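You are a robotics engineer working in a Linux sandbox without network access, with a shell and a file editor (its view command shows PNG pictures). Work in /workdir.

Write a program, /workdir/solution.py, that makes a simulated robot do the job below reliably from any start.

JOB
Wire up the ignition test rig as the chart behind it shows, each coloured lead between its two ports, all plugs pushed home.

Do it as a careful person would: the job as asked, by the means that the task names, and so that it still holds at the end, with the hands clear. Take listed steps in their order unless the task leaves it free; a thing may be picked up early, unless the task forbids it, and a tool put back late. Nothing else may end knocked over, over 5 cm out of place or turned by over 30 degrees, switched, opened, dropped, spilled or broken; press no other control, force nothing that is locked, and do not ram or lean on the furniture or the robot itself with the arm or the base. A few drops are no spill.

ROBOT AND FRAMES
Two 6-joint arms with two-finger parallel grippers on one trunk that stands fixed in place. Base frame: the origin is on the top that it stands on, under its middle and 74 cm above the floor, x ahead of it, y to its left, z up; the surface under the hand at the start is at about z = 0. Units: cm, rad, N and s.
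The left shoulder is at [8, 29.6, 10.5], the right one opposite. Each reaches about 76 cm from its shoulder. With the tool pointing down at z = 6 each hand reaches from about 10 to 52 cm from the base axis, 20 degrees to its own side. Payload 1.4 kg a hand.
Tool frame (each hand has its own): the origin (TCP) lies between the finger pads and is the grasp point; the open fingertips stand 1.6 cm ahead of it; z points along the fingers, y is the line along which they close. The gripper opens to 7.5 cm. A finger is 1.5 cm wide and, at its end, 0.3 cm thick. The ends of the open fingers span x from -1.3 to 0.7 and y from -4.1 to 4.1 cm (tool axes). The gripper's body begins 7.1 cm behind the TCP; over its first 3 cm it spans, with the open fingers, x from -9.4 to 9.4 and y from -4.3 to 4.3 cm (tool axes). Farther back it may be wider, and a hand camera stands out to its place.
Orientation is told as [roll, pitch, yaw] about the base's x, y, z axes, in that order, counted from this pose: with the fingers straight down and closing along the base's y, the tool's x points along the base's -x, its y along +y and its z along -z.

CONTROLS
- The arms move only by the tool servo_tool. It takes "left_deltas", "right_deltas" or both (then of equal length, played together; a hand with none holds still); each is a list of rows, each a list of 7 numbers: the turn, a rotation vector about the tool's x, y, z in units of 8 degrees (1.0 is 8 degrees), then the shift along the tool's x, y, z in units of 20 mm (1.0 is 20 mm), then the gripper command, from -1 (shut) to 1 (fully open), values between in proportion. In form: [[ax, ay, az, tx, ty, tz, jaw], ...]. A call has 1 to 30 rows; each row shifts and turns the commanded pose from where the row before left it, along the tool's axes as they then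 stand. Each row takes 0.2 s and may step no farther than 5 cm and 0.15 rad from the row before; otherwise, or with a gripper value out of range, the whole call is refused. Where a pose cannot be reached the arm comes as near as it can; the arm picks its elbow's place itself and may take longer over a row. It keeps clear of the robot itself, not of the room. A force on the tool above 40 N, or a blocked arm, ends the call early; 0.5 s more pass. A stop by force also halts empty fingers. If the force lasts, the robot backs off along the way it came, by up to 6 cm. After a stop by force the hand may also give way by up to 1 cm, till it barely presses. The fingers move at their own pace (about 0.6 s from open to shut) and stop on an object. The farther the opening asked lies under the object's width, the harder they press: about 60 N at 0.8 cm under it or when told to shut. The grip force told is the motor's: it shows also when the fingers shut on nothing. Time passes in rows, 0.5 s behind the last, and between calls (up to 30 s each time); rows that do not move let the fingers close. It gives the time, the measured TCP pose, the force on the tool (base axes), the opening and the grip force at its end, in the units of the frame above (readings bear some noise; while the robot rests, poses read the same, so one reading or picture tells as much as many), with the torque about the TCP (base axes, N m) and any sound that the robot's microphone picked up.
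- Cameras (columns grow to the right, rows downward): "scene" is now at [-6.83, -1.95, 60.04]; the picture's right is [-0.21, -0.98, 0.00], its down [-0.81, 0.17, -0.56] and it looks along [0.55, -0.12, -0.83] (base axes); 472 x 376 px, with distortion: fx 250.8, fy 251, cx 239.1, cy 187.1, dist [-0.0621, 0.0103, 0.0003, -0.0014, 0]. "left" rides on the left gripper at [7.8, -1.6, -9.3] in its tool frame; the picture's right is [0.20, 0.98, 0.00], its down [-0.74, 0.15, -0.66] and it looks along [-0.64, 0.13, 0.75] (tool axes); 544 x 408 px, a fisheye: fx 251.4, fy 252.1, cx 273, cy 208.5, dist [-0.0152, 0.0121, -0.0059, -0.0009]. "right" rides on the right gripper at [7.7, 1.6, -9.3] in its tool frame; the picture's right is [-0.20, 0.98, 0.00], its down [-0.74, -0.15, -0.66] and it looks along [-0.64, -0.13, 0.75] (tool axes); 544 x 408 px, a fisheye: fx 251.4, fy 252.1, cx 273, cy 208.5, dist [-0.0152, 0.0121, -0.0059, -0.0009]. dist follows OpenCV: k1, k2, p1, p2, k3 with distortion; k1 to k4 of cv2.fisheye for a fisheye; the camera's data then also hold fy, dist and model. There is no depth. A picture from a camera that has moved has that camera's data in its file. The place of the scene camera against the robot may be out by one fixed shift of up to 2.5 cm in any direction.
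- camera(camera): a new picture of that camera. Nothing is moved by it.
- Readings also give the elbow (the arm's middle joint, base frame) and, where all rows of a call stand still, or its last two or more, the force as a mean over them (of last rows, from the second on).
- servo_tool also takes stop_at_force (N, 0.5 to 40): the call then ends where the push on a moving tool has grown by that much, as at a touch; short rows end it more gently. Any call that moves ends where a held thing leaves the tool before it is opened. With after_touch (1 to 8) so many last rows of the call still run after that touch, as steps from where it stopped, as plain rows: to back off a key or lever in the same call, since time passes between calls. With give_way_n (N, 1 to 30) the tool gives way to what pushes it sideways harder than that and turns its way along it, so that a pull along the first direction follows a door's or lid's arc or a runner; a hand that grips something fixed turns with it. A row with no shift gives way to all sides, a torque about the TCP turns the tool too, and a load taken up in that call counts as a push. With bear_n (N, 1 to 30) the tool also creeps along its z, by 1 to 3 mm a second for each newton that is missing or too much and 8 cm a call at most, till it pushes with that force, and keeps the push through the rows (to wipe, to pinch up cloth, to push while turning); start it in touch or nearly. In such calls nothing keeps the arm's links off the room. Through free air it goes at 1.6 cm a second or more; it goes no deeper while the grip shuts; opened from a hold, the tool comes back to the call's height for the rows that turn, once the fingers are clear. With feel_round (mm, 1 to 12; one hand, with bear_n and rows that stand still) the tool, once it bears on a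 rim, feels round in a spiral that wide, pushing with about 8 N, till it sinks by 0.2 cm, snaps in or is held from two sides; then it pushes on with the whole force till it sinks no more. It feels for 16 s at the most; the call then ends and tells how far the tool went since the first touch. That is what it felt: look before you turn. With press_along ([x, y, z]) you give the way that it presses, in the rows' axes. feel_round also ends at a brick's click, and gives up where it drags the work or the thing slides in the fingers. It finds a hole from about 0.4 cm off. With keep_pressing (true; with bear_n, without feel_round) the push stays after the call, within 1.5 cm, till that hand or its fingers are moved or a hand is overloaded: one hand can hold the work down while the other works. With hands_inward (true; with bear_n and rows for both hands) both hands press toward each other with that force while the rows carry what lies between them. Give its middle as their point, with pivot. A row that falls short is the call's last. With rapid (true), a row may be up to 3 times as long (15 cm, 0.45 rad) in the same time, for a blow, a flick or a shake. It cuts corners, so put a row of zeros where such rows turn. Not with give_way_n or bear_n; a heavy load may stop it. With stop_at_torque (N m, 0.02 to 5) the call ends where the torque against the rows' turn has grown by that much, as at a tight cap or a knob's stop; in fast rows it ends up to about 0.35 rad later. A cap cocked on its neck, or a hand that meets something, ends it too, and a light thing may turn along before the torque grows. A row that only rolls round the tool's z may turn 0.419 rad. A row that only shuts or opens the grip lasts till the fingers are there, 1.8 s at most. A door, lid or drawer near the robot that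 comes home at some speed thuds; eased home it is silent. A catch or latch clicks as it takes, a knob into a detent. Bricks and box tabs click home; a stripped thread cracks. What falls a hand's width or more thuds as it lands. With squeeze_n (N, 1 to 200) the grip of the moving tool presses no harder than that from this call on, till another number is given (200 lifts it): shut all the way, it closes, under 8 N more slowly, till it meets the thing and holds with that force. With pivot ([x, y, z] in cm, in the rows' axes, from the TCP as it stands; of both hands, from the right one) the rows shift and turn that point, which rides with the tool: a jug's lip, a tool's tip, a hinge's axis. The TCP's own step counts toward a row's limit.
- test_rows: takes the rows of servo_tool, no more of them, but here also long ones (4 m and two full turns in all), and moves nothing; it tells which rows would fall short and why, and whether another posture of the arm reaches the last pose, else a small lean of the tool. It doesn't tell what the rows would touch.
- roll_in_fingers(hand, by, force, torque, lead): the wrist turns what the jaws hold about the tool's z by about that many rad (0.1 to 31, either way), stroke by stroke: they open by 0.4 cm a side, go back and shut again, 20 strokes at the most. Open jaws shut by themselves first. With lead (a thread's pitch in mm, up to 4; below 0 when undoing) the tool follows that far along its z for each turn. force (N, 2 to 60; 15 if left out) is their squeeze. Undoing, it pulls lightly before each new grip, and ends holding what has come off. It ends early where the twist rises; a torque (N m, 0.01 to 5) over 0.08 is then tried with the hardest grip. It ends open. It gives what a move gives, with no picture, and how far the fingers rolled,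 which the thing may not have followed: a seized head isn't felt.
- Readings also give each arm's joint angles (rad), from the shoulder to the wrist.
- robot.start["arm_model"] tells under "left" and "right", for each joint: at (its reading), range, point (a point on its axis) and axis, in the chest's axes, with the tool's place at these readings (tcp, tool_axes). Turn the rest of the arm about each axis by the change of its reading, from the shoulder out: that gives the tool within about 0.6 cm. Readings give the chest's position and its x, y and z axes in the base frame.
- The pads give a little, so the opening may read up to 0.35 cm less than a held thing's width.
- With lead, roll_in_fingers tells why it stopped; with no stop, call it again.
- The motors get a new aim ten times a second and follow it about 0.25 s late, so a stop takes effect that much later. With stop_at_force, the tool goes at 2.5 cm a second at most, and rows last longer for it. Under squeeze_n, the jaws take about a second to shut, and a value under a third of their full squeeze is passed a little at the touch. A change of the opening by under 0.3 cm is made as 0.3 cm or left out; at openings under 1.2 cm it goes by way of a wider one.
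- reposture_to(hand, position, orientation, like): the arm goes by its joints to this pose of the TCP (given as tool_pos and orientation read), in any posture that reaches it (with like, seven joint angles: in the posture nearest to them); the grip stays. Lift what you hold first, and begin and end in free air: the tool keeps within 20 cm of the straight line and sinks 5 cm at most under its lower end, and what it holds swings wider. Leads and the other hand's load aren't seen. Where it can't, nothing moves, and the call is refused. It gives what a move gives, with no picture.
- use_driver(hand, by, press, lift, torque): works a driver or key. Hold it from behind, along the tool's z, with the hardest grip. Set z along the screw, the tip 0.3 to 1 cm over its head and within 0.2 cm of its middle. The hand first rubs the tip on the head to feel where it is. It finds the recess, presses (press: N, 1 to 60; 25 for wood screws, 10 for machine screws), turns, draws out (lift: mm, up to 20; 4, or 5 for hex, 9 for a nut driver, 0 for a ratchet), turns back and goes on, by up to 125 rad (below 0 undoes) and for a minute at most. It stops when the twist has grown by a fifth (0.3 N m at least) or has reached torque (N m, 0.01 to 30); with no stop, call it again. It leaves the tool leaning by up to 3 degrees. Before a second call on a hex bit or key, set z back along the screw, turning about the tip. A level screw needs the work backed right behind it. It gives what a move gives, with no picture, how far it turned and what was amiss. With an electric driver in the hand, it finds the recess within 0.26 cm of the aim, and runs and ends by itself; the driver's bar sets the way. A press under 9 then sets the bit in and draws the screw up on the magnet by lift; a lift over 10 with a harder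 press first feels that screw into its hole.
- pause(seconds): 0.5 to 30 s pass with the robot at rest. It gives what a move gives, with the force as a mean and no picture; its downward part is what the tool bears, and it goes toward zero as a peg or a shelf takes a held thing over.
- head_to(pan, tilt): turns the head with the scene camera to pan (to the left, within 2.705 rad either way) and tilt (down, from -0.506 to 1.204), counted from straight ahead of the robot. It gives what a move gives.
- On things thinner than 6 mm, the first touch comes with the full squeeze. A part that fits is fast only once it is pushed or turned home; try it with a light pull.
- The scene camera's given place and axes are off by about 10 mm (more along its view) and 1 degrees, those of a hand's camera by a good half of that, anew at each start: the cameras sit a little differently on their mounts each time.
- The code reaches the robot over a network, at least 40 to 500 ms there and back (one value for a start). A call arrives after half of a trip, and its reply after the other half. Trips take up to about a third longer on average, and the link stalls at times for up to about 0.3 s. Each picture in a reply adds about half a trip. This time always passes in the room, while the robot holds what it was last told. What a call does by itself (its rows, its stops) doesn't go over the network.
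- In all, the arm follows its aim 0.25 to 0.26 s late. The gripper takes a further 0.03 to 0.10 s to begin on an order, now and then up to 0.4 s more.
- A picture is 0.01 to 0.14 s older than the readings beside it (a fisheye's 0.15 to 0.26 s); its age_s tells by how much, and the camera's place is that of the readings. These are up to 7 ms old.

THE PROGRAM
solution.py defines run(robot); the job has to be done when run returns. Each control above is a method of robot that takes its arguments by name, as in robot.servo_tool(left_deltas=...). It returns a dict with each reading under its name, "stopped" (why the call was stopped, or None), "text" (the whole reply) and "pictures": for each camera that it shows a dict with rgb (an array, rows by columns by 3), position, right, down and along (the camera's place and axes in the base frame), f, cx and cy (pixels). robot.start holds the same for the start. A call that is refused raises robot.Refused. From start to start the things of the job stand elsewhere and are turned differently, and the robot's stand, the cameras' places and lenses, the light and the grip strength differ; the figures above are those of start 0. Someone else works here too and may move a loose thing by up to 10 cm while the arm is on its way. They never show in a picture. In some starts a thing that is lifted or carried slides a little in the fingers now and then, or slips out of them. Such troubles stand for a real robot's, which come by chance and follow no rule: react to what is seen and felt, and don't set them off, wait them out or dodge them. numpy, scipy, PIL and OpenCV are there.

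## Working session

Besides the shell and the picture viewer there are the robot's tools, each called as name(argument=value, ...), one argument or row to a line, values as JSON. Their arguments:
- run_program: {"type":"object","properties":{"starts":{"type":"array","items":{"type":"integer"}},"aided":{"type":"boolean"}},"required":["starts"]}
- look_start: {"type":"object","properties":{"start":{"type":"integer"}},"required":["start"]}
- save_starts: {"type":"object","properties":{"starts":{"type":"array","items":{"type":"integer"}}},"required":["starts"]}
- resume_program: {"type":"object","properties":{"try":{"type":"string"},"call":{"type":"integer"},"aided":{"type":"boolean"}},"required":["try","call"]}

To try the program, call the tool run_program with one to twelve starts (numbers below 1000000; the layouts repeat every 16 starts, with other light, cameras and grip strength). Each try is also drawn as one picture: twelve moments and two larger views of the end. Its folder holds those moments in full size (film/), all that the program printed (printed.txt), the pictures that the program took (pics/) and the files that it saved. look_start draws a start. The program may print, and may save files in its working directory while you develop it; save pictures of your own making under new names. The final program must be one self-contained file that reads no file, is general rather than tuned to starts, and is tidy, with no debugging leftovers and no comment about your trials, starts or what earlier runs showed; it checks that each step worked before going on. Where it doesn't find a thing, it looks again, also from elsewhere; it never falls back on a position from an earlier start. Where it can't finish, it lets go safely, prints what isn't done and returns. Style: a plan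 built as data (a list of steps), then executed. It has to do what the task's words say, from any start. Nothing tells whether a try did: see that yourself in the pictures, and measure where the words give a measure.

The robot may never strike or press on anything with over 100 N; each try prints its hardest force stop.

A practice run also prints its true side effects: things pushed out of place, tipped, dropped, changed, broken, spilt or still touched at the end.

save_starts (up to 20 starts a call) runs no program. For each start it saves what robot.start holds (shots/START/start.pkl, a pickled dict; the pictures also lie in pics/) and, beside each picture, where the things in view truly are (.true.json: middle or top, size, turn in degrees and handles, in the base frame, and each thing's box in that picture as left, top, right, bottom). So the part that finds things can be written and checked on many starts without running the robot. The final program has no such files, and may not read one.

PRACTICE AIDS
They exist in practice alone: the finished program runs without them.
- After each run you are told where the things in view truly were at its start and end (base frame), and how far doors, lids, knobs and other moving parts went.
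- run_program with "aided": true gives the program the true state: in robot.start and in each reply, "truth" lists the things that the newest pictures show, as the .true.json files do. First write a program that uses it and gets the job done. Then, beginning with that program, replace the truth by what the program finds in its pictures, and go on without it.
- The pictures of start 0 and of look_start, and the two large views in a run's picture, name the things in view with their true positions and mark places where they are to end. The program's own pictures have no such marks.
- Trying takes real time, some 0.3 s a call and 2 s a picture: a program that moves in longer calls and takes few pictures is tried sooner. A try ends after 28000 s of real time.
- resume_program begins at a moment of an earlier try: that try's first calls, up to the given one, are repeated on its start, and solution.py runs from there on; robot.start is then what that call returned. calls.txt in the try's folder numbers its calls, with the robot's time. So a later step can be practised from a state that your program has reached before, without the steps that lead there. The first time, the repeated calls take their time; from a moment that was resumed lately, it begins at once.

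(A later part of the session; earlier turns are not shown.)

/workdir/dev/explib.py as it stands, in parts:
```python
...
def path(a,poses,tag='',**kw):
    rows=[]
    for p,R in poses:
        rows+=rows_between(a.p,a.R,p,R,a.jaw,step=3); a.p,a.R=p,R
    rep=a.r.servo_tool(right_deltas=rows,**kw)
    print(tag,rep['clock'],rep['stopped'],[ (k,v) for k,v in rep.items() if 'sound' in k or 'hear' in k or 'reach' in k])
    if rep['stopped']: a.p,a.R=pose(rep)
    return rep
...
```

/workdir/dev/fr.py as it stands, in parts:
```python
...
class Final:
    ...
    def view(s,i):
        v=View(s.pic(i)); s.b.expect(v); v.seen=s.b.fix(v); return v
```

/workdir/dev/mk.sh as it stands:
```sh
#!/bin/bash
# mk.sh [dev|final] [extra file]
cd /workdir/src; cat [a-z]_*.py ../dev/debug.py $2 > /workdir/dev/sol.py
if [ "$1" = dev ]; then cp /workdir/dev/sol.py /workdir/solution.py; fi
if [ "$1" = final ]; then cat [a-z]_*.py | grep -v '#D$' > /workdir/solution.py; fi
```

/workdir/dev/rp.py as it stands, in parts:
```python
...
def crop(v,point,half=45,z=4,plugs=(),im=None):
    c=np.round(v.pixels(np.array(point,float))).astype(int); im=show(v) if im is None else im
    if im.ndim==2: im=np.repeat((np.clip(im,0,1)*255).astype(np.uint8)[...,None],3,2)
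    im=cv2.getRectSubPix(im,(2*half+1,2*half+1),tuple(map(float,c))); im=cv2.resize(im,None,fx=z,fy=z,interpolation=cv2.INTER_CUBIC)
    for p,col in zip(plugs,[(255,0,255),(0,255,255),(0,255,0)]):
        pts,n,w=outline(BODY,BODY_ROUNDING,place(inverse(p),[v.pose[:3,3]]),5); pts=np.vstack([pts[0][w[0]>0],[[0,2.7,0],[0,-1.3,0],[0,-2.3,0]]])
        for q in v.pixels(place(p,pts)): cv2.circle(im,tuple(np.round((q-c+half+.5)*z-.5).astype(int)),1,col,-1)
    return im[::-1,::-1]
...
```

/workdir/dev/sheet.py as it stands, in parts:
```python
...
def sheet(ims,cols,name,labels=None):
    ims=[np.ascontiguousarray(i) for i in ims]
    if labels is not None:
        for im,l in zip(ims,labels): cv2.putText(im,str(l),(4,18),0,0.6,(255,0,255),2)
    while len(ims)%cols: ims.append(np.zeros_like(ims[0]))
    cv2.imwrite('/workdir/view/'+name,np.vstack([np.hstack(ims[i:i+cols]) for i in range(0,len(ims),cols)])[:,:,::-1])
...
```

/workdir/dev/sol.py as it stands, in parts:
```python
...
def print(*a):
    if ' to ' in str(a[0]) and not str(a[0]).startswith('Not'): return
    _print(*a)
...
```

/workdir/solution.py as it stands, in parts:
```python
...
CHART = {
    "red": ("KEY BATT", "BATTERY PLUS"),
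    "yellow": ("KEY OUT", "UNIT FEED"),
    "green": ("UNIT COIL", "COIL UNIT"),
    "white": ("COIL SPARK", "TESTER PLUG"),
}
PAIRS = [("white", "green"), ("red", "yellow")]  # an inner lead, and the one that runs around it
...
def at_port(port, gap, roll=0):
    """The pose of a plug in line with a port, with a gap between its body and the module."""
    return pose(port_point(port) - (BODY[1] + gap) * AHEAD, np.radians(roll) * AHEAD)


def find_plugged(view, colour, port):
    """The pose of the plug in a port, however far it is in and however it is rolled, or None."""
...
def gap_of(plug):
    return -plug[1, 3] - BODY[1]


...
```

run_program(
  starts=[4000,4001,4002,4003,4004,4005,4006,4007,4008,4009,4013,4014],
)

```text
start 4000: the program ran to its end; ended at 734 s after 490 calls; force stops 0; side effects: none; picture: runs/036_start4000/film.png
truly, at the start (base frame, cm): red lead middle [15.0, -10.8, 0.4]; red plug middle [15.6, -1.2, 0.6], turned -58.0 degrees; red plug middle [24.1, -12.8, 0.7], turned -45.0 degrees; yellow lead middle [16.1, -11.8, 0.4]; yellow plug middle [12.3, 4.7, 0.6], turned -45.0 degrees; yellow plug middle [32.7, -15.4, 0.6], turned -46.0 degrees; green lead middle [35.4, -41.3, 0.2]; green plug middle [32.3, -24.5, 0.6], turned -47.0 degrees; green plug middle [51.9, -45.8, 0.6], turned -47.0 degrees; white lead middle [48.7, -40.1, 0.3]; white plug middle [45.3, -30.7, 0.6], turned -33.0 degrees; white plug middle [58.7, -39.5, 0.6], turned -33.0 degrees
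truly, at the end (base frame, cm): red lead middle [20.7, -5.7, 2.8]; red plug middle [21.5, 3.1, 4.2], turned -46.0 degrees; red plug middle [29.3, -4.7, 4.2], turned -45.0 degrees; yellow lead middle [22.1, -9.4, 2.5]; yellow plug middle [18.7, 5.9, 4.2], turned -45.0 degrees; yellow plug middle [37.9, -13.3, 4.2], turned -45.0 degrees; green lead middle [45.5, -34.6, 1.9]; green plug middle [43.3, -18.7, 4.2], turned -45.0 degrees; green plug middle [61.4, -36.8, 4.2], turned -45.0 degrees; white lead middle [49.8, -35.1, 3.3]; white plug middle [50.8, -26.2, 4.2], turned -46.0 degrees; white plug middle [58.6, -34.0, 4.2], turned -44.0 degrees
All leads are connected.

start 4001: the program ran to its end; ended at 698 s after 494 calls; force stops 0; side effects: none; picture: runs/036_start4001/film.png
truly, at the start (base frame, cm): red lead middle [21.8, -18.5, 0.3]; red plug middle [24.7, -9.0, 0.6], turned -71.0 degrees; red plug middle [30.2, -23.9, 0.6], turned -70.0 degrees; yellow lead middle [15.8, -9.4, 0.3]; yellow plug middle [12.1, 6.6, 0.6], turned -47.0 degrees; yellow plug middle [32.2, -11.5, 0.6], turned -37.0 degrees; green lead middle [45.3, -43.6, 0.2]; green plug middle [38.4, -27.9, 0.6], turned -34.0 degrees; green plug middle [62.5, -44.1, 0.6], turned -34.0 degrees; white lead middle [44.0, -40.9, 0.3]; white plug middle [43.9, -30.9, 0.6], turned -53.0 degrees; white plug middle [53.6, -43.7, 0.6], turned -53.0 degrees
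truly, at the end (base frame, cm): red lead middle [20.4, -5.7, 3.3]; red plug middle [21.5, 3.1, 4.2], turned -46.0 degrees; red plug middle [29.3, -4.7, 4.2], turned -45.0 degrees; yellow lead middle [21.7, -10.3, 1.8]; yellow plug middle [18.7, 5.9, 4.2], turned -45.0 degrees; yellow plug middle [37.9, -13.3, 4.2], turned -45.0 degrees; green lead middle [45.6, -34.7, 1.9]; green plug middle [43.3, -18.7, 4.2], turned -45.0 degrees; green plug middle [61.4, -36.9, 4.2], turned -45.0 degrees; white lead middle [49.8, -35.1, 3.3]; white plug middle [50.8, -26.2, 4.2], turned -45.0 degrees; white plug middle [58.6, -34.0, 4.2], turned -44.0 degrees
All leads are connected.

start 4002: the program ran to its end; ended at 723 s after 523 calls; force stops 0; side effects: none; picture: runs/036_start4002/film.png
truly, at the start (base frame, cm): red lead middle [18.3, -11.2, 0.3]; red plug middle [14.6, -1.9, 0.6], turned -32.0 degrees; red plug middle [28.3, -10.3, 0.6], turned -32.0 degrees; yellow lead middle [13.5, -17.6, 0.2]; yellow plug middle [9.7, -0.9, 0.6], turned -45.0 degrees; yellow plug middle [30.1, -21.5, 0.6], turned -45.0 degrees; green lead middle [43.2, -45.1, 0.2]; green plug middle [38.5, -28.6, 0.6], turned -42.0 degrees; white lead middle [44.4, -33.1, 0.8]; white plug middle [42.9, -23.1, 0.6], turned -46.0 degrees; white plug middle [54.0, -34.6, 0.6], turned -46.0 degrees
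truly, at the end (base frame, cm): red lead middle [20.4, -5.7, 3.3]; red plug middle [21.5, 3.1, 4.2], turned -46.0 degrees; red plug middle [29.3, -4.7, 4.2], turned -45.0 degrees; yellow lead middle [21.7, -10.3, 1.8]; yellow plug middle [18.7, 5.9, 4.2], turned -45.0 degrees; yellow plug middle [37.9, -13.3, 4.2], turned -45.0 degrees; green lead middle [45.5, -34.6, 1.9]; green plug middle [43.3, -18.7, 4.2], turned -45.0 degrees; green plug middle [61.4, -36.8, 4.2], turned -45.0 degrees; white lead middle [50.0, -35.3, 4.3]; white plug middle [50.8, -26.2, 4.2], turned -45.0 degrees; white plug middle [58.6, -34.0, 4.2], turned -44.0 degrees
All leads are connected.

start 4003: the program ran to its end; ended at 882 s after 518 calls; force stops 0; side effects: none; picture: runs/036_start4003/film.png
truly, at the start (base frame, cm): red lead middle [18.2, -11.8, 0.3]; red plug middle [20.4, -2.0, 0.6], turned -66.0 degrees; red plug middle [26.9, -16.6, 0.6], turned -66.0 degrees; yellow lead middle [16.0, -15.7, 0.2]; yellow plug middle [12.8, 1.1, 0.6], turned -47.0 degrees; yellow plug middle [32.6, -20.1, 0.6], turned -47.0 degrees; green lead middle [41.6, -38.4, 0.2]; green plug middle [37.9, -21.7, 0.6], turned -45.0 degrees; green plug middle [58.3, -42.4, 0.6], turned -45.0 degrees; white lead middle [45.1, -40.0, 0.3]; white plug middle [40.8, -31.0, 0.6], turned -28.0 degrees; white plug middle [54.9, -38.5, 0.6], turned -28.0 degrees
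truly, at the end (base frame, cm): red lead middle [20.3, -5.7, 3.3]; red plug middle [21.5, 3.1, 4.2], turned -46.0 degrees; red plug middle [29.2, -4.7, 4.2], turned -45.0 degrees; yellow lead middle [21.7, -10.3, 1.9]; yellow plug middle [18.7, 5.9, 4.2], turned -45.0 degrees; yellow plug middle [37.9, -13.3, 4.2], turned -45.0 degrees; green lead middle [45.5, -34.6, 1.8]; green plug middle [43.3, -18.7, 4.2], turned -45.0 degrees; green plug middle [61.4, -36.8, 4.2], turned -45.0 degrees; white lead middle [49.8, -35.1, 3.3]; white plug middle [50.8, -26.2, 4.2], turned -45.0 degrees; white plug middle [58.6, -34.0, 4.2], turned -44.0 degrees
All leads are connected.

start 4004: the program ran to its end; ended at 847 s after 567 calls; force stops 0; side effects: none; picture: runs/036_start4004/film.png
truly, at the start (base frame, cm): red lead middle [24.0, -20.0, 0.3]; red plug middle [23.9, -10.2, 0.6], turned -51.0 degrees; red plug middle [33.9, -22.7, 0.6], turned -51.0 degrees; yellow lead middle [16.4, -20.9, 0.3]; yellow plug middle [19.2, -4.0, 0.6], turned -67.0 degrees; yellow plug middle [30.4, -30.8, 0.6], turned -67.0 degrees; green lead middle [30.3, -42.8, 0.2]; green plug middle [27.1, -26.0, 0.6], turned -47.0 degrees; green plug middle [46.8, -47.3, 0.6], turned -47.0 degrees; white lead middle [43.6, -35.9, 0.3]; white plug middle [43.0, -26.0, 0.6], turned -50.0 degrees; white plug middle [53.3, -38.2, 0.6], turned -50.0 degrees
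truly, at the end (base frame, cm): red lead middle [20.0, -5.4, 3.3]; red plug middle [21.5, 3.1, 4.2], turned -46.0 degrees; red plug middle [29.3, -4.7, 4.2], turned -45.0 degrees; yellow lead middle [21.7, -10.3, 1.8]; yellow plug middle [18.7, 5.9, 4.2], turned -45.0 degrees; yellow plug middle [37.9, -13.3, 4.2], turned -45.0 degrees; green lead middle [45.6, -34.6, 1.8]; green plug middle [43.3, -18.7, 4.2], turned -45.0 degrees; green plug middle [61.4, -36.8, 4.2], turned -45.0 degrees; white lead middle [49.8, -35.1, 3.4]; white plug middle [50.8, -26.2, 4.2], turned -45.0 degrees; white plug middle [58.6, -34.0, 4.2], turned -44.0 degrees
yellow to KEY OUT: the plug has slid in the fingers
All leads are connected.

start 4005: the program ran to its end; ended at 1341 s after 902 calls; force stops 0; side effects: none; picture: runs/036_start4005/film.png
truly, at the start (base frame, cm): red lead middle [10.3, -9.5, 0.3]; red plug middle [10.2, 0.2, 0.6], turned -55.0 degrees; red plug middle [20.1, -12.1, 0.6], turned -53.0 degrees; yellow lead middle [14.9, -17.7, 0.3]; yellow plug middle [21.2, -2.1, 0.6], turned -79.0 degrees; yellow plug middle [27.3, -30.2, 0.6], turned -84.0 degrees; green lead middle [40.4, -39.1, 0.2]; green plug middle [32.4, -23.3, 0.6], turned -33.0 degrees; green plug middle [56.8, -39.0, 0.6], turned -33.0 degrees; white lead middle [40.1, -33.0, 0.3]; white plug middle [40.4, -23.0, 0.6], turned -55.0 degrees; white plug middle [49.5, -36.2, 0.6], turned -55.0 degrees
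truly, at the end (base frame, cm): red lead middle [16.9, -2.0, 2.7]; red plug middle [17.9, 6.7, 4.2], turned -46.0 degrees; red plug middle [25.7, -1.1, 4.2], turned -46.0 degrees; yellow lead middle [18.4, -2.5, 3.2]; yellow plug middle [15.1, 9.5, 4.2], turned -45.0 degrees; yellow plug middle [34.4, -9.8, 4.2], turned -45.0 degrees; green lead middle [42.7, -31.6, 1.8]; green plug middle [39.7, -15.1, 4.2], turned -45.0 degrees; green plug middle [57.9, -33.3, 4.2], turned -45.0 degrees; white lead middle [46.3, -31.6, 3.4]; white plug middle [47.3, -22.7, 4.2], turned -45.0 degrees; white plug middle [55.1, -30.5, 4.2], turned -44.0 degrees
yellow to KEY OUT: the arm was stopped
yellow to UNIT FEED: the plug has slid in the fingers
red to KEY BATT: the plug has to be taken anew
red to BATTERY PLUS: no plug is seen
red to BATTERY PLUS: the plug is gone
red to BATTERY PLUS: another lead is caught on the plug
red to BATTERY PLUS: another lead is pinched
All leads are connected.

start 4006: the program ran to its end; ended at 749 s after 478 calls; force stops 0; side effects: none; picture: runs/036_start4006/film.png
truly, at the start (base frame, cm): red lead middle [20.7, -16.6, 0.3]; red plug middle [15.4, -8.1, 0.6], turned -21.0 degrees; red plug middle [30.3, -14.0, 0.6], turned -21.0 degrees; yellow lead middle [18.8, -16.5, 0.2]; yellow plug middle [12.1, -0.8, 0.6], turned -35.0 degrees; yellow plug middle [35.9, -17.4, 0.6], turned -35.0 degrees; green lead middle [41.2, -42.9, 0.2]; green plug middle [37.0, -26.3, 0.6], turned -44.0 degrees; white lead middle [44.7, -41.8, 0.3]; white plug middle [41.1, -32.5, 0.6], turned -32.0 degrees; white plug middle [54.7, -40.9, 0.6], turned -32.0 degrees
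truly, at the end (base frame, cm): red lead middle [20.4, -5.7, 3.3]; red plug middle [21.5, 3.1, 4.2], turned -45.0 degrees; red plug middle [29.3, -4.7, 4.2], turned -45.0 degrees; yellow lead middle [21.7, -10.3, 1.9]; yellow plug middle [18.7, 5.9, 4.2], turned -45.0 degrees; yellow plug middle [37.9, -13.3, 4.2], turned -45.0 degrees; green lead middle [45.5, -34.6, 1.9]; green plug middle [43.3, -18.7, 4.2], turned -45.0 degrees; green plug middle [61.4, -36.9, 4.2], turned -45.0 degrees; white lead middle [49.8, -35.1, 3.4]; white plug middle [50.8, -26.2, 4.2], turned -46.0 degrees; white plug middle [58.6, -34.0, 4.2], turned -44.0 degrees
All leads are connected.

start 4007: the program ran to its end; ended at 784 s after 498 calls; force stops 0; side effects: none; picture: runs/036_start4007/film.png
truly, at the start (base frame, cm): red lead middle [22.9, -18.7, 0.3]; red plug middle [22.4, -8.6, 0.6], turned -49.0 degrees; red plug middle [32.4, -20.9, 0.6], turned -47.0 degrees; yellow lead middle [16.0, -10.1, 0.3]; yellow plug middle [12.1, 6.6, 0.6], turned -45.0 degrees; yellow plug middle [32.8, -13.4, 0.6], turned -45.0 degrees; green lead middle [39.8, -47.5, 0.2]; green plug middle [30.7, -33.1, 0.6], turned -26.0 degrees; white lead middle [42.1, -37.5, 0.3]; white plug middle [42.1, -27.6, 0.6], turned -53.0 degrees; white plug middle [51.7, -40.4, 0.6], turned -53.0 degrees
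truly, at the end (base frame, cm): red lead middle [20.4, -5.7, 3.4]; red plug middle [21.5, 3.1, 4.2], turned -46.0 degrees; red plug middle [29.3, -4.7, 4.2], turned -45.0 degrees; yellow lead middle [21.7, -10.3, 1.8]; yellow plug middle [18.7, 5.9, 4.2], turned -45.0 degrees; yellow plug middle [37.9, -13.3, 4.2], turned -45.0 degrees; green lead middle [45.5, -34.6, 1.9]; green plug middle [43.3, -18.7, 4.2], turned -45.0 degrees; green plug middle [61.4, -36.8, 4.2], turned -45.0 degrees; white lead middle [49.8, -35.1, 3.4]; white plug middle [50.8, -26.2, 4.2], turned -46.0 degrees; white plug middle [58.6, -34.0, 4.2], turned -44.0 degrees
All leads are connected.

start 4008: the program ran to its end; ended at 799 s after 528 calls; force stops 0; side effects: none; picture: runs/036_start4008/film.png
truly, at the start (base frame, cm): red lead middle [21.3, -27.7, 0.3]; red plug middle [16.0, -19.3, 0.6], turned -21.0 degrees; red plug middle [30.9, -25.1, 0.6], turned -21.0 degrees; yellow lead middle [15.3, -10.6, 0.2]; yellow plug middle [11.4, 6.1, 0.6], turned -45.0 degrees; yellow plug middle [32.0, -14.3, 0.6], turned -45.0 degrees; green lead middle [42.8, -40.6, 0.2]; green plug middle [37.2, -24.5, 0.6], turned -39.0 degrees; green plug middle [59.8, -42.7, 0.6], turned -39.0 degrees; white lead middle [42.8, -38.5, 0.3]; white plug middle [38.3, -29.7, 0.6], turned -26.0 degrees; white plug middle [52.6, -36.8, 0.6], turned -26.0 degrees
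truly, at the end (base frame, cm): red lead middle [20.4, -5.7, 3.3]; red plug middle [21.5, 3.1, 4.2], turned -46.0 degrees; red plug middle [29.3, -4.7, 4.2], turned -45.0 degrees; yellow lead middle [21.7, -10.3, 1.8]; yellow plug middle [18.7, 5.9, 4.2], turned -45.0 degrees; yellow plug middle [37.9, -13.3, 4.2], turned -45.0 degrees; green lead middle [45.5, -34.6, 1.9]; green plug middle [43.3, -18.7, 4.2], turned -45.0 degrees; green plug middle [61.4, -36.9, 4.2], turned -45.0 degrees; white lead middle [49.8, -35.1, 3.4]; white plug middle [50.8, -26.2, 4.2], turned -46.0 degrees; white plug middle [58.6, -34.0, 4.2], turned -44.0 degrees
red to BATTERY PLUS: the port is out of reach
All leads are connected.

start 4009: the program ran to its end; ended at 949 s after 525 calls; force stops 0; side effects: none; picture: runs/036_start4009/film.png
truly, at the start (base frame, cm): red lead middle [13.9, -13.1, 0.3]; red plug middle [13.1, -3.2, 0.6], turned -49.0 degrees; red plug middle [23.7, -15.2, 0.6], turned -48.0 degrees; yellow lead middle [14.8, -17.4, 0.2]; yellow plug middle [9.0, -1.3, 0.6], turned -38.0 degrees; yellow plug middle [31.8, -19.2, 0.6], turned -38.0 degrees; green lead middle [38.0, -40.4, 0.2]; green plug middle [26.1, -27.5, 0.6], turned -8.0 degrees; green plug middle [53.6, -34.2, 0.6], turned -12.0 degrees; white lead middle [42.6, -42.0, 0.4]; white plug middle [41.5, -31.4, 0.6], turned -42.0 degrees; white plug middle [52.2, -44.7, 0.6], turned -51.0 degrees
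truly, at the end (base frame, cm): red lead middle [20.4, -5.7, 3.3]; red plug middle [21.5, 3.1, 4.2], turned -46.0 degrees; red plug middle [29.3, -4.7, 4.2], turned -45.0 degrees; yellow lead middle [21.7, -10.3, 1.8]; yellow plug middle [18.7, 5.9, 4.2], turned -45.0 degrees; yellow plug middle [37.9, -13.3, 4.2], turned -45.0 degrees; green lead middle [45.5, -34.6, 1.8]; green plug middle [43.3, -18.7, 4.2], turned -45.0 degrees; green plug middle [61.4, -36.8, 4.2], turned -45.0 degrees; white lead middle [49.8, -35.1, 3.2]; white plug middle [50.8, -26.2, 4.2], turned -45.0 degrees; white plug middle [58.6, -34.0, 4.2], turned -44.0 degrees
All leads are connected.

start 4013: the program ran to its end; ended at 884 s after 562 calls; force stops 0; side effects: none; picture: runs/036_start4013/film.png
truly, at the start (base frame, cm): red lead middle [19.2, -21.5, 0.3]; red plug middle [17.7, -11.6, 0.6], turned -45.0 degrees; red plug middle [29.4, -23.4, 0.6], turned -51.0 degrees; yellow lead middle [18.7, -13.3, 0.2]; yellow plug middle [14.4, 3.3, 0.6], turned -43.0 degrees; yellow plug middle [35.5, -16.6, 0.6], turned -44.0 degrees; green lead middle [45.2, -41.8, 0.2]; green plug middle [42.4, -25.0, 0.6], turned -49.0 degrees; white lead middle [39.0, -32.4, 0.4]; white plug middle [38.2, -22.6, 0.6], turned -50.0 degrees; white plug middle [48.8, -34.5, 0.6], turned -49.0 degrees
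truly, at the end (base frame, cm): red lead middle [20.4, -5.7, 3.4]; red plug middle [21.5, 3.1, 4.2], turned -46.0 degrees; red plug middle [29.3, -4.7, 4.2], turned -45.0 degrees; yellow lead middle [21.7, -10.2, 1.8]; yellow plug middle [18.7, 5.9, 4.2], turned -45.0 degrees; yellow plug middle [37.9, -13.3, 4.2], turned -45.0 degrees; green lead middle [45.4, -34.6, 1.9]; green plug middle [43.3, -18.7, 4.2], turned -45.0 degrees; green plug middle [61.4, -36.8, 4.2], turned -45.0 degrees; white lead middle [49.8, -35.1, 3.3]; white plug middle [50.8, -26.2, 4.2], turned -45.0 degrees; white plug middle [58.6, -34.0, 4.2], turned -44.0 degrees
white to TESTER PLUG: the plug has slid in the fingers
All leads are connected.

start 4014: the program ran to its end; ended at 752 s after 516 calls; force stops 0; side effects: none; picture: runs/036_start4014/film.png
truly, at the start (base frame, cm): red lead middle [17.0, -20.0, 0.4]; red plug middle [21.3, -11.0, 0.6], turned -79.0 degrees; red plug middle [24.4, -26.7, 0.6], turned -79.0 degrees; yellow lead middle [18.4, -15.5, 0.2]; yellow plug middle [12.4, 0.6, 0.6], turned -38.0 degrees; yellow plug middle [35.4, -17.2, 0.6], turned -38.0 degrees; green lead middle [40.1, -42.9, 0.2]; green plug middle [37.2, -26.0, 0.6], turned -48.0 degrees; green plug middle [56.6, -47.6, 0.6], turned -48.0 degrees; white lead middle [50.7, -39.5, 0.3]; white plug middle [49.1, -29.6, 0.6], turned -45.0 degrees; white plug middle [60.5, -40.8, 0.6], turned -45.0 degrees
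truly, at the end (base frame, cm): red lead middle [20.4, -5.7, 3.3]; red plug middle [21.5, 3.1, 4.2], turned -45.0 degrees; red plug middle [29.3, -4.7, 4.2], turned -45.0 degrees; yellow lead middle [21.7, -10.2, 1.8]; yellow plug middle [18.7, 5.9, 4.2], turned -45.0 degrees; yellow plug middle [37.9, -13.3, 4.2], turned -45.0 degrees; green lead middle [45.4, -34.6, 1.9]; green plug middle [43.3, -18.7, 4.2], turned -45.0 degrees; green plug middle [61.4, -36.8, 4.2], turned -46.0 degrees; white lead middle [49.8, -35.1, 3.3]; white plug middle [50.8, -26.2, 4.2], turned -46.0 degrees; white plug middle [58.6, -34.0, 4.2], turned -44.0 degrees
red to BATTERY PLUS: the plug has slid in the fingers
All leads are connected.
```

```bash
cd /workdir/dev; md5sum ../solution.py /tmp/final_036.py ../runs/036_start4005/solution.py; ./mk.sh; cat > y33.py <<'E'
from fr import *
from multiprocessing import Pool
col={p:c for c,ps in CHART.items() for p in ps}
order=[p for pair in PAIRS for c in pair for p in CHART[c]]
def one(run):
    F=Final(run); g={}; crops={}
    for i,p in zip(F.ids[-8:],order):
        v=F.view(i); q=find_plugged(v,col[p],p); g[p]=None if q is None else round(gap_of(q),2)
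        crops[p]=crop(v,at_port(p,0)[:3,3],32,4)
    return run,g,crops
runs=sorted(os.path.basename(d) for d in glob.glob('/workdir/runs/036_*'))
with Pool(2) as P: R=P.map(one,runs,1)
for run,g,_ in R: print(run,' '.join(f"{p.split()[1]}={g.get(p)}" for p in col))
c=[c for r,g,c in R if r.endswith('4005')][0]
sheet([c[p] for p in col],4,'s.png',[p for p in col])
E
python y33.py; ls ../runs/036_start4005/pics | grep right.png | cut -d_ -f1 | tr '\n' ' '
```

```text
439d6d95214bdc0913442e2bb77271bc  ../solution.py
439d6d95214bdc0913442e2bb77271bc  /tmp/final_036.py
439d6d95214bdc0913442e2bb77271bc  ../runs/036_start4005/solution.py
036_start4000 BATT=-0.08 PLUS=-0.02 OUT=-0.07 FEED=-0.07 COIL=-0.05 UNIT=-0.09 SPARK=-0.05 PLUG=-0.01
036_start4001 BATT=-0.06 PLUS=-0.04 OUT=-0.15 FEED=-0.06 COIL=-0.07 UNIT=-0.05 SPARK=0.02 PLUG=0.03
036_start4002 BATT=-0.04 PLUS=0.01 OUT=-0.04 FEED=-0.04 COIL=-0.02 UNIT=-0.15 SPARK=-0.04 PLUG=-0.01
036_start4003 BATT=-0.1 PLUS=0.05 OUT=-0.26 FEED=-0.1 COIL=0.0 UNIT=-0.17 SPARK=-0.04 PLUG=-0.04
036_start4004 BATT=-0.07 PLUS=-0.02 OUT=-0.06 FEED=-0.02 COIL=-0.02 UNIT=-0.08 SPARK=-0.01 PLUG=-0.02
036_start4005 BATT=-0.09 PLUS=-0.01 OUT=-0.17 FEED=-0.01 COIL=-0.05 UNIT=-0.13 SPARK=-0.0 PLUG=-0.0
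036_start4006 BATT=-0.05 PLUS=-0.03 OUT=-0.07 FEED=-0.07 COIL=-0.02 UNIT=-0.14 SPARK=-0.04 PLUG=-0.02
036_start4007 BATT=-0.03 PLUS=-0.03 OUT=-0.03 FEED=-0.04 COIL=-0.04 UNIT=-0.09 SPARK=-0.03 PLUG=-0.01
036_start4008 BATT=-0.05 PLUS=-0.01 OUT=-0.12 FEED=-0.08 COIL=-0.02 UNIT=-0.07 SPARK=0.01 PLUG=0.0
036_start4009 BATT=-0.03 PLUS=-0.05 OUT=-0.07 FEED=-0.07 COIL=-0.02 UNIT=-0.16 SPARK=-0.01 PLUG=0.02
036_start4013 BATT=-0.09 PLUS=-0.02 OUT=-0.1 FEED=-0.04 COIL=-0.02 UNIT=-0.1 SPARK=-0.01 PLUG=0.0
036_start4014 BATT=-0.03 PLUS=0.0 OUT=-0.05 FEED=-0.07 COIL=0.01 UNIT=-0.1 SPARK=-0.0 PLUG=0.01
000 003 007 011 014 018 021 025 028 032 036 039 043 046 050 055 067 072 076 087 100 103 107 112 122 126 129 138 151 155 158 161 166 178 182 186 195 208 211 214 218 229 234 236 244 259 262 265 268 271 274 281 284 287 290 293 297 300 303 309 312 315 318 322 326 342 371 381 384 387 390 394 400 404 423 427 431 440 452 456 459 462 465 468 476 478 490 494 504 507 511 521 525 533 544 560 563 567 579 594 604 607 611 621 624 631 641 652 655 659 662 665 668 674 677 680 683 686 689 692 696 698 702 705 708 711 714 720 723 726 729 732 736 738 751 755 765 768 772 784 787 790 796 800 803 809 813 819 825 829 831 838 848 852 861 864 867 870 873 876 880 883 888 897 900 907 918 930 933 936 939 942 945 948 951 954 957 960 
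```

View /workdir/runs/036_start4005/film.png

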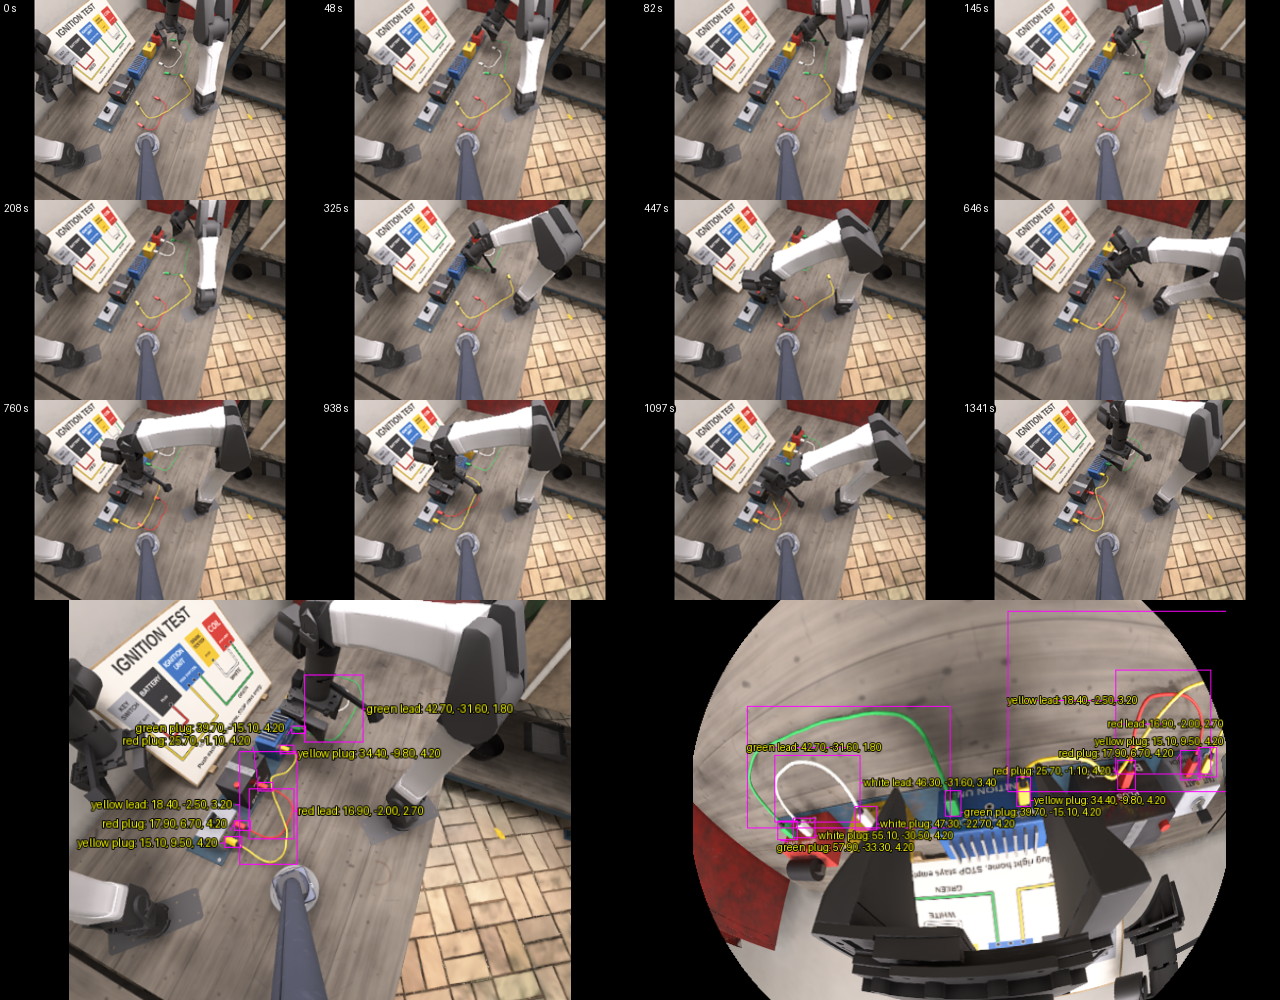

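run_program(
  starts=[4010,4011,4012,4015,4021,4037],
)

```text
start 4010: the program ran to its end; ended at 837 s after 507 calls; force stops 0; side effects: none; picture: runs/037_start4010/film.png
truly, at the start (base frame, cm): red lead middle [18.2, -23.0, 0.4]; red plug middle [20.0, -13.1, 0.7], turned -63.0 degrees; red plug middle [27.2, -27.6, 0.6], turned -65.0 degrees; yellow lead middle [17.7, -14.1, 0.2]; yellow plug middle [16.1, 2.9, 0.6], turned -53.0 degrees; yellow plug middle [33.7, -20.1, 0.6], turned -52.0 degrees; green lead middle [43.3, -38.9, 0.2]; green plug middle [38.2, -22.6, 0.6], turned -40.0 degrees; green plug middle [60.3, -41.4, 0.6], turned -40.0 degrees; white lead middle [42.2, -36.3, 0.3]; white plug middle [39.6, -26.7, 0.6], turned -38.0 degrees; white plug middle [52.1, -36.6, 0.6], turned -38.0 degrees
truly, at the end (base frame, cm): red lead middle [20.4, -5.7, 3.3]; red plug middle [21.5, 3.1, 4.2], turned -46.0 degrees; red plug middle [29.3, -4.7, 4.2], turned -45.0 degrees; yellow lead middle [21.7, -10.3, 1.9]; yellow plug middle [18.7, 5.9, 4.2], turned -45.0 degrees; yellow plug middle [37.9, -13.3, 4.2], turned -45.0 degrees; green lead middle [45.5, -34.7, 1.9]; green plug middle [43.3, -18.7, 4.2], turned -45.0 degrees; green plug middle [61.4, -36.9, 4.2], turned -45.0 degrees; white lead middle [49.8, -35.1, 3.3]; white plug middle [50.8, -26.2, 4.2], turned -45.0 degrees; white plug middle [58.6, -34.0, 4.2], turned -44.0 degrees
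All leads are connected.

start 4011: the program ran to its end; ended at 700 s after 497 calls; force stops 0; side effects: none; picture: runs/037_start4011/film.png
truly, at the start (base frame, cm): red lead middle [21.1, -14.5, 0.3]; red plug middle [17.5, -5.2, 0.6], turned -32.0 degrees; red plug middle [31.1, -13.7, 0.6], turned -32.0 degrees; yellow lead middle [17.9, -15.1, 0.2]; yellow plug middle [13.4, 1.4, 0.6], turned -43.0 degrees; yellow plug middle [34.6, -18.4, 0.6], turned -43.0 degrees; green lead middle [45.1, -45.5, 0.2]; green plug middle [38.3, -29.8, 0.6], turned -35.0 degrees; white lead middle [47.7, -40.2, 0.3]; white plug middle [44.3, -30.9, 0.6], turned -34.0 degrees; white plug middle [57.6, -39.7, 0.6], turned -34.0 degrees
truly, at the end (base frame, cm): red lead middle [20.4, -5.7, 3.3]; red plug middle [21.5, 3.1, 4.2], turned -45.0 degrees; red plug middle [29.3, -4.7, 4.2], turned -45.0 degrees; yellow lead middle [21.7, -10.3, 1.8]; yellow plug middle [18.7, 5.9, 4.2], turned -45.0 degrees; yellow plug middle [37.9, -13.3, 4.2], turned -45.0 degrees; green lead middle [45.5, -34.6, 1.9]; green plug middle [43.3, -18.7, 4.2], turned -45.0 degrees; green plug middle [61.4, -36.9, 4.2], turned -45.0 degrees; white lead middle [49.8, -35.1, 3.4]; white plug middle [50.8, -26.2, 4.2], turned -45.0 degrees; white plug middle [58.6, -34.0, 4.2], turned -44.0 degrees
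All leads are connected.

start 4012: the program ran to its end; ended at 700 s after 477 calls; force stops 0; side effects: none; picture: runs/037_start4012/film.png
truly, at the start (base frame, cm): red lead middle [18.2, -20.5, 0.4]; red plug middle [23.1, -11.8, 0.6], turned -83.0 degrees; red plug middle [25.1, -27.4, 0.6], turned -80.0 degrees; yellow lead middle [18.9, -18.4, 0.2]; yellow plug middle [12.1, -2.3, 0.6], turned -31.0 degrees; yellow plug middle [35.9, -18.7, 0.6], turned -35.0 degrees; green lead middle [37.3, -41.6, 0.2]; green plug middle [35.3, -24.6, 0.6], turned -51.0 degrees; green plug middle [53.5, -47.2, 0.6], turned -51.0 degrees; white lead middle [41.8, -39.9, 0.3]; white plug middle [38.0, -30.7, 0.6], turned -31.0 degrees; white plug middle [51.7, -38.9, 0.6], turned -31.0 degrees
truly, at the end (base frame, cm): red lead middle [20.4, -5.7, 3.4]; red plug middle [21.5, 3.1, 4.2], turned -46.0 degrees; red plug middle [29.3, -4.7, 4.2], turned -45.0 degrees; yellow lead middle [21.7, -10.2, 1.8]; yellow plug middle [18.7, 5.9, 4.2], turned -45.0 degrees; yellow plug middle [37.9, -13.3, 4.2], turned -45.0 degrees; green lead middle [45.4, -34.6, 1.8]; green plug middle [43.3, -18.7, 4.2], turned -45.0 degrees; green plug middle [61.4, -36.8, 4.2], turned -45.0 degrees; white lead middle [49.8, -35.1, 3.4]; white plug middle [50.8, -26.2, 4.2], turned -46.0 degrees; white plug middle [58.6, -34.0, 4.2], turned -44.0 degrees
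All leads are connected.

start 4015: the program ran to its end; ended at 730 s after 534 calls; force stops 0; side effects: none; picture: runs/037_start4015/film.png
truly, at the start (base frame, cm): red lead middle [16.9, -14.3, 0.3]; red plug middle [13.0, -5.0, 0.6], turned -31.0 degrees; red plug middle [26.8, -13.3, 0.6], turned -30.0 degrees; yellow lead middle [15.2, -13.7, 0.2]; yellow plug middle [11.1, 3.0, 0.6], turned -43.0 degrees; yellow plug middle [32.1, -17.0, 0.6], turned -44.0 degrees; green lead middle [41.5, -44.4, 0.2]; green plug middle [37.7, -27.8, 0.6], turned -45.0 degrees; white lead middle [42.3, -40.5, 0.3]; white plug middle [41.0, -30.6, 0.6], turned -46.0 degrees
truly, at the end (base frame, cm): red lead middle [20.5, -5.7, 3.3]; red plug middle [21.5, 3.1, 4.2], turned -45.0 degrees; red plug middle [29.3, -4.7, 4.2], turned -45.0 degrees; yellow lead middle [21.7, -10.3, 1.8]; yellow plug middle [18.7, 5.9, 4.2], turned -45.0 degrees; yellow plug middle [37.9, -13.3, 4.2], turned -45.0 degrees; green lead middle [45.5, -34.6, 1.9]; green plug middle [43.3, -18.7, 4.2], turned -45.0 degrees; green plug middle [61.4, -36.8, 4.2], turned -45.0 degrees; white lead middle [49.8, -35.1, 3.4]; white plug middle [50.8, -26.2, 4.2], turned -45.0 degrees; white plug middle [58.6, -34.0, 4.2], turned -44.0 degrees
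yellow to KEY OUT: the plug has to be taken anew
All leads are connected.

start 4021: the program ran to its end; ended at 905 s after 659 calls; force stops 0; side effects: none; picture: runs/037_start4021/film.png
truly, at the start (base frame, cm): red lead middle [10.3, -9.5, 0.3]; red plug middle [10.2, 0.2, 0.6], turned -55.0 degrees; red plug middle [20.1, -12.1, 0.6], turned -53.0 degrees; yellow lead middle [14.9, -17.7, 0.3]; yellow plug middle [21.2, -2.1, 0.6], turned -79.0 degrees; yellow plug middle [27.3, -30.2, 0.6], turned -84.0 degrees; green lead middle [40.4, -39.1, 0.2]; green plug middle [32.4, -23.3, 0.6], turned -33.0 degrees; green plug middle [56.8, -39.0, 0.6], turned -33.0 degrees; white lead middle [40.1, -33.0, 0.3]; white plug middle [40.4, -23.0, 0.6], turned -55.0 degrees; white plug middle [49.5, -36.2, 0.6], turned -55.0 degrees
truly, at the end (base frame, cm): red lead middle [16.9, -2.1, 3.2]; red plug middle [17.9, 6.7, 4.2], turned -46.0 degrees; red plug middle [25.7, -1.1, 4.2], turned -45.0 degrees; yellow lead middle [17.5, -4.2, 3.0]; yellow plug middle [15.1, 9.5, 4.2], turned -45.0 degrees; yellow plug middle [34.4, -9.8, 4.2], turned -45.0 degrees; green lead middle [42.7, -31.6, 1.8]; green plug middle [39.7, -15.1, 4.2], turned -45.0 degrees; green plug middle [57.9, -33.3, 4.2], turned -45.0 degrees; white lead middle [46.3, -31.6, 3.3]; white plug middle [47.3, -22.7, 4.2], turned -46.0 degrees; white plug middle [55.1, -30.5, 4.2], turned -44.0 degrees
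yellow to KEY OUT: the port is out of reach
red to KEY BATT: the plug has to be taken anew
red to BATTERY PLUS: another lead is caught on the plug
All leads are connected.

start 4037: the program ran to its end; ended at 1228 s after 699 calls; force stops 0; side effects: none; picture: runs/037_start4037/film.png
truly, at the start (base frame, cm): red lead middle [10.3, -9.5, 0.3]; red plug middle [10.2, 0.2, 0.6], turned -55.0 degrees; red plug middle [20.1, -12.1, 0.6], turned -53.0 degrees; yellow lead middle [14.8, -17.8, 0.3]; yellow plug middle [21.2, -2.2, 0.6], turned -78.0 degrees; yellow plug middle [27.3, -30.2, 0.6], turned -84.0 degrees; green lead middle [40.4, -39.1, 0.2]; green plug middle [32.4, -23.3, 0.6], turned -33.0 degrees; green plug middle [56.8, -39.0, 0.6], turned -33.0 degrees; white lead middle [40.1, -33.0, 0.3]; white plug middle [40.4, -23.0, 0.6], turned -55.0 degrees; white plug middle [49.5, -36.2, 0.6], turned -55.0 degrees
truly, at the end (base frame, cm): red lead middle [16.8, -2.1, 3.3]; red plug middle [17.9, 6.7, 4.2], turned -46.0 degrees; red plug middle [25.7, -1.1, 4.2], turned -45.0 degrees; yellow lead middle [18.1, -6.6, 2.0]; yellow plug middle [15.1, 9.5, 4.2], turned -45.0 degrees; yellow plug middle [34.4, -9.8, 4.2], turned -45.0 degrees; green lead middle [42.7, -31.6, 1.9]; green plug middle [39.7, -15.1, 4.3], turned -45.0 degrees; green plug middle [57.9, -33.3, 4.2], turned -45.0 degrees; white lead middle [46.3, -31.6, 3.4]; white plug middle [47.3, -22.7, 4.2], turned -45.0 degrees; white plug middle [55.1, -30.5, 4.2], turned -44.0 degrees
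yellow to UNIT FEED: the plug has slipped
red to KEY BATT: the plug is gone
red to KEY BATT: the port is out of reach
All leads are connected.
```

```bash
cd /workdir; md5sum solution.py /tmp/final_036.py; wc -l solution.py; ls runs | grep -E '^03[67]'; cd dev; cat y33.py
```

```text
439d6d95214bdc0913442e2bb77271bc  solution.py
439d6d95214bdc0913442e2bb77271bc  /tmp/final_036.py
1457 solution.py
036_start4000
036_start4001
036_start4002
036_start4003
036_start4004
036_start4005
036_start4006
036_start4007
036_start4008
036_start4009
036_start4013
036_start4014
037_start4010
037_start4011
037_start4012
037_start4015
037_start4021
037_start4037
from fr import *
from multiprocessing import Pool
col={p:c for c,ps in CHART.items() for p in ps}
order=[p for pair in PAIRS for c in pair for p in CHART[c]]
def one(run):
    F=Final(run); g={}; crops={}
    for i,p in zip(F.ids[-8:],order):
        v=F.view(i); q=find_plugged(v,col[p],p); g[p]=None if q is None else round(gap_of(q),2)
        crops[p]=crop(v,at_port(p,0)[:3,3],32,4)
    return run,g,crops
runs=sorted(os.path.basename(d) for d in glob.glob('/workdir/runs/036_*'))
with Pool(2) as P: R=P.map(one,runs,1)
for run,g,_ in R: print(run,' '.join(f"{p.split()[1]}={g.get(p)}" for p in col))
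c=[c for r,g,c in R if r.endswith('4005')][0]
sheet([c[p] for p in col],4,'s.png',[p for p in col])
```

```bash
cd /workdir; for d in runs/037_*; do echo "== $d"; tail -n 25 $d/printed.txt; done; grep -nE 'open\(|np\.load|pickle|imread|imwrite|truth|\.save\(' solution.py
```

```text
== runs/037_start4010
All leads are connected.
== runs/037_start4011
All leads are connected.
== runs/037_start4012
All leads are connected.
== runs/037_start4015
yellow to KEY OUT: the plug has to be taken anew
All leads are connected.
== runs/037_start4021
yellow to KEY OUT: the port is out of reach
red to KEY BATT: the plug has to be taken anew
red to BATTERY PLUS: another lead is caught on the plug
All leads are connected.
== runs/037_start4037
yellow to UNIT FEED: the plug has slipped
red to KEY BATT: the plug is gone
red to KEY BATT: the port is out of reach
All leads are connected.
536:        if (sure or likeness > 0.75 and np.ptp(tails) > 0.2) and in_the_open(view, plug):
541:def in_the_open(view, plug):
```

```bash
cd /workdir/dev; sed 's/036_\*/037_*/; s/4005/4037/' y33.py > y34.py; timeout 550 python y34.py; ls -la s.png; ls /workdir/runs/037_start4037 /workdir/runs/037_start4021
```

```text
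037_start4010 BATT=-0.01 PLUS=-0.02 OUT=-0.06 FEED=-0.07 COIL=-0.01 UNIT=-0.12 SPARK=0.01 PLUG=0.01
037_start4011 BATT=-0.07 PLUS=0.0 OUT=-0.05 FEED=-0.04 COIL=-0.05 UNIT=-0.1 SPARK=0.0 PLUG=-0.04
037_start4012 BATT=-0.07 PLUS=0.0 OUT=-0.09 FEED=-0.06 COIL=0.0 UNIT=-0.12 SPARK=-0.02 PLUG=-0.02
037_start4015 BATT=-0.1 PLUS=-0.04 OUT=-0.05 FEED=-0.06 COIL=-0.02 UNIT=-0.18 SPARK=-0.05 PLUG=-0.03
037_start4021 BATT=-0.09 PLUS=0.06 OUT=-0.11 FEED=-0.07 COIL=-0.05 UNIT=-0.08 SPARK=-0.02 PLUG=-0.0
037_start4037 BATT=-0.07 PLUS=0.05 OUT=-0.18 FEED=-0.05 COIL=-0.01 UNIT=-0.05 SPARK=-0.0 PLUG=-0.0
/workdir/runs/037_start4021:
calls.txt
film
film.png
pics
printed.txt
solution.py

/workdir/runs/037_start4037:
calls.txt
film
film.png
pics
printed.txt
solution.pyls: cannot access 's.png': No such file or directory
```

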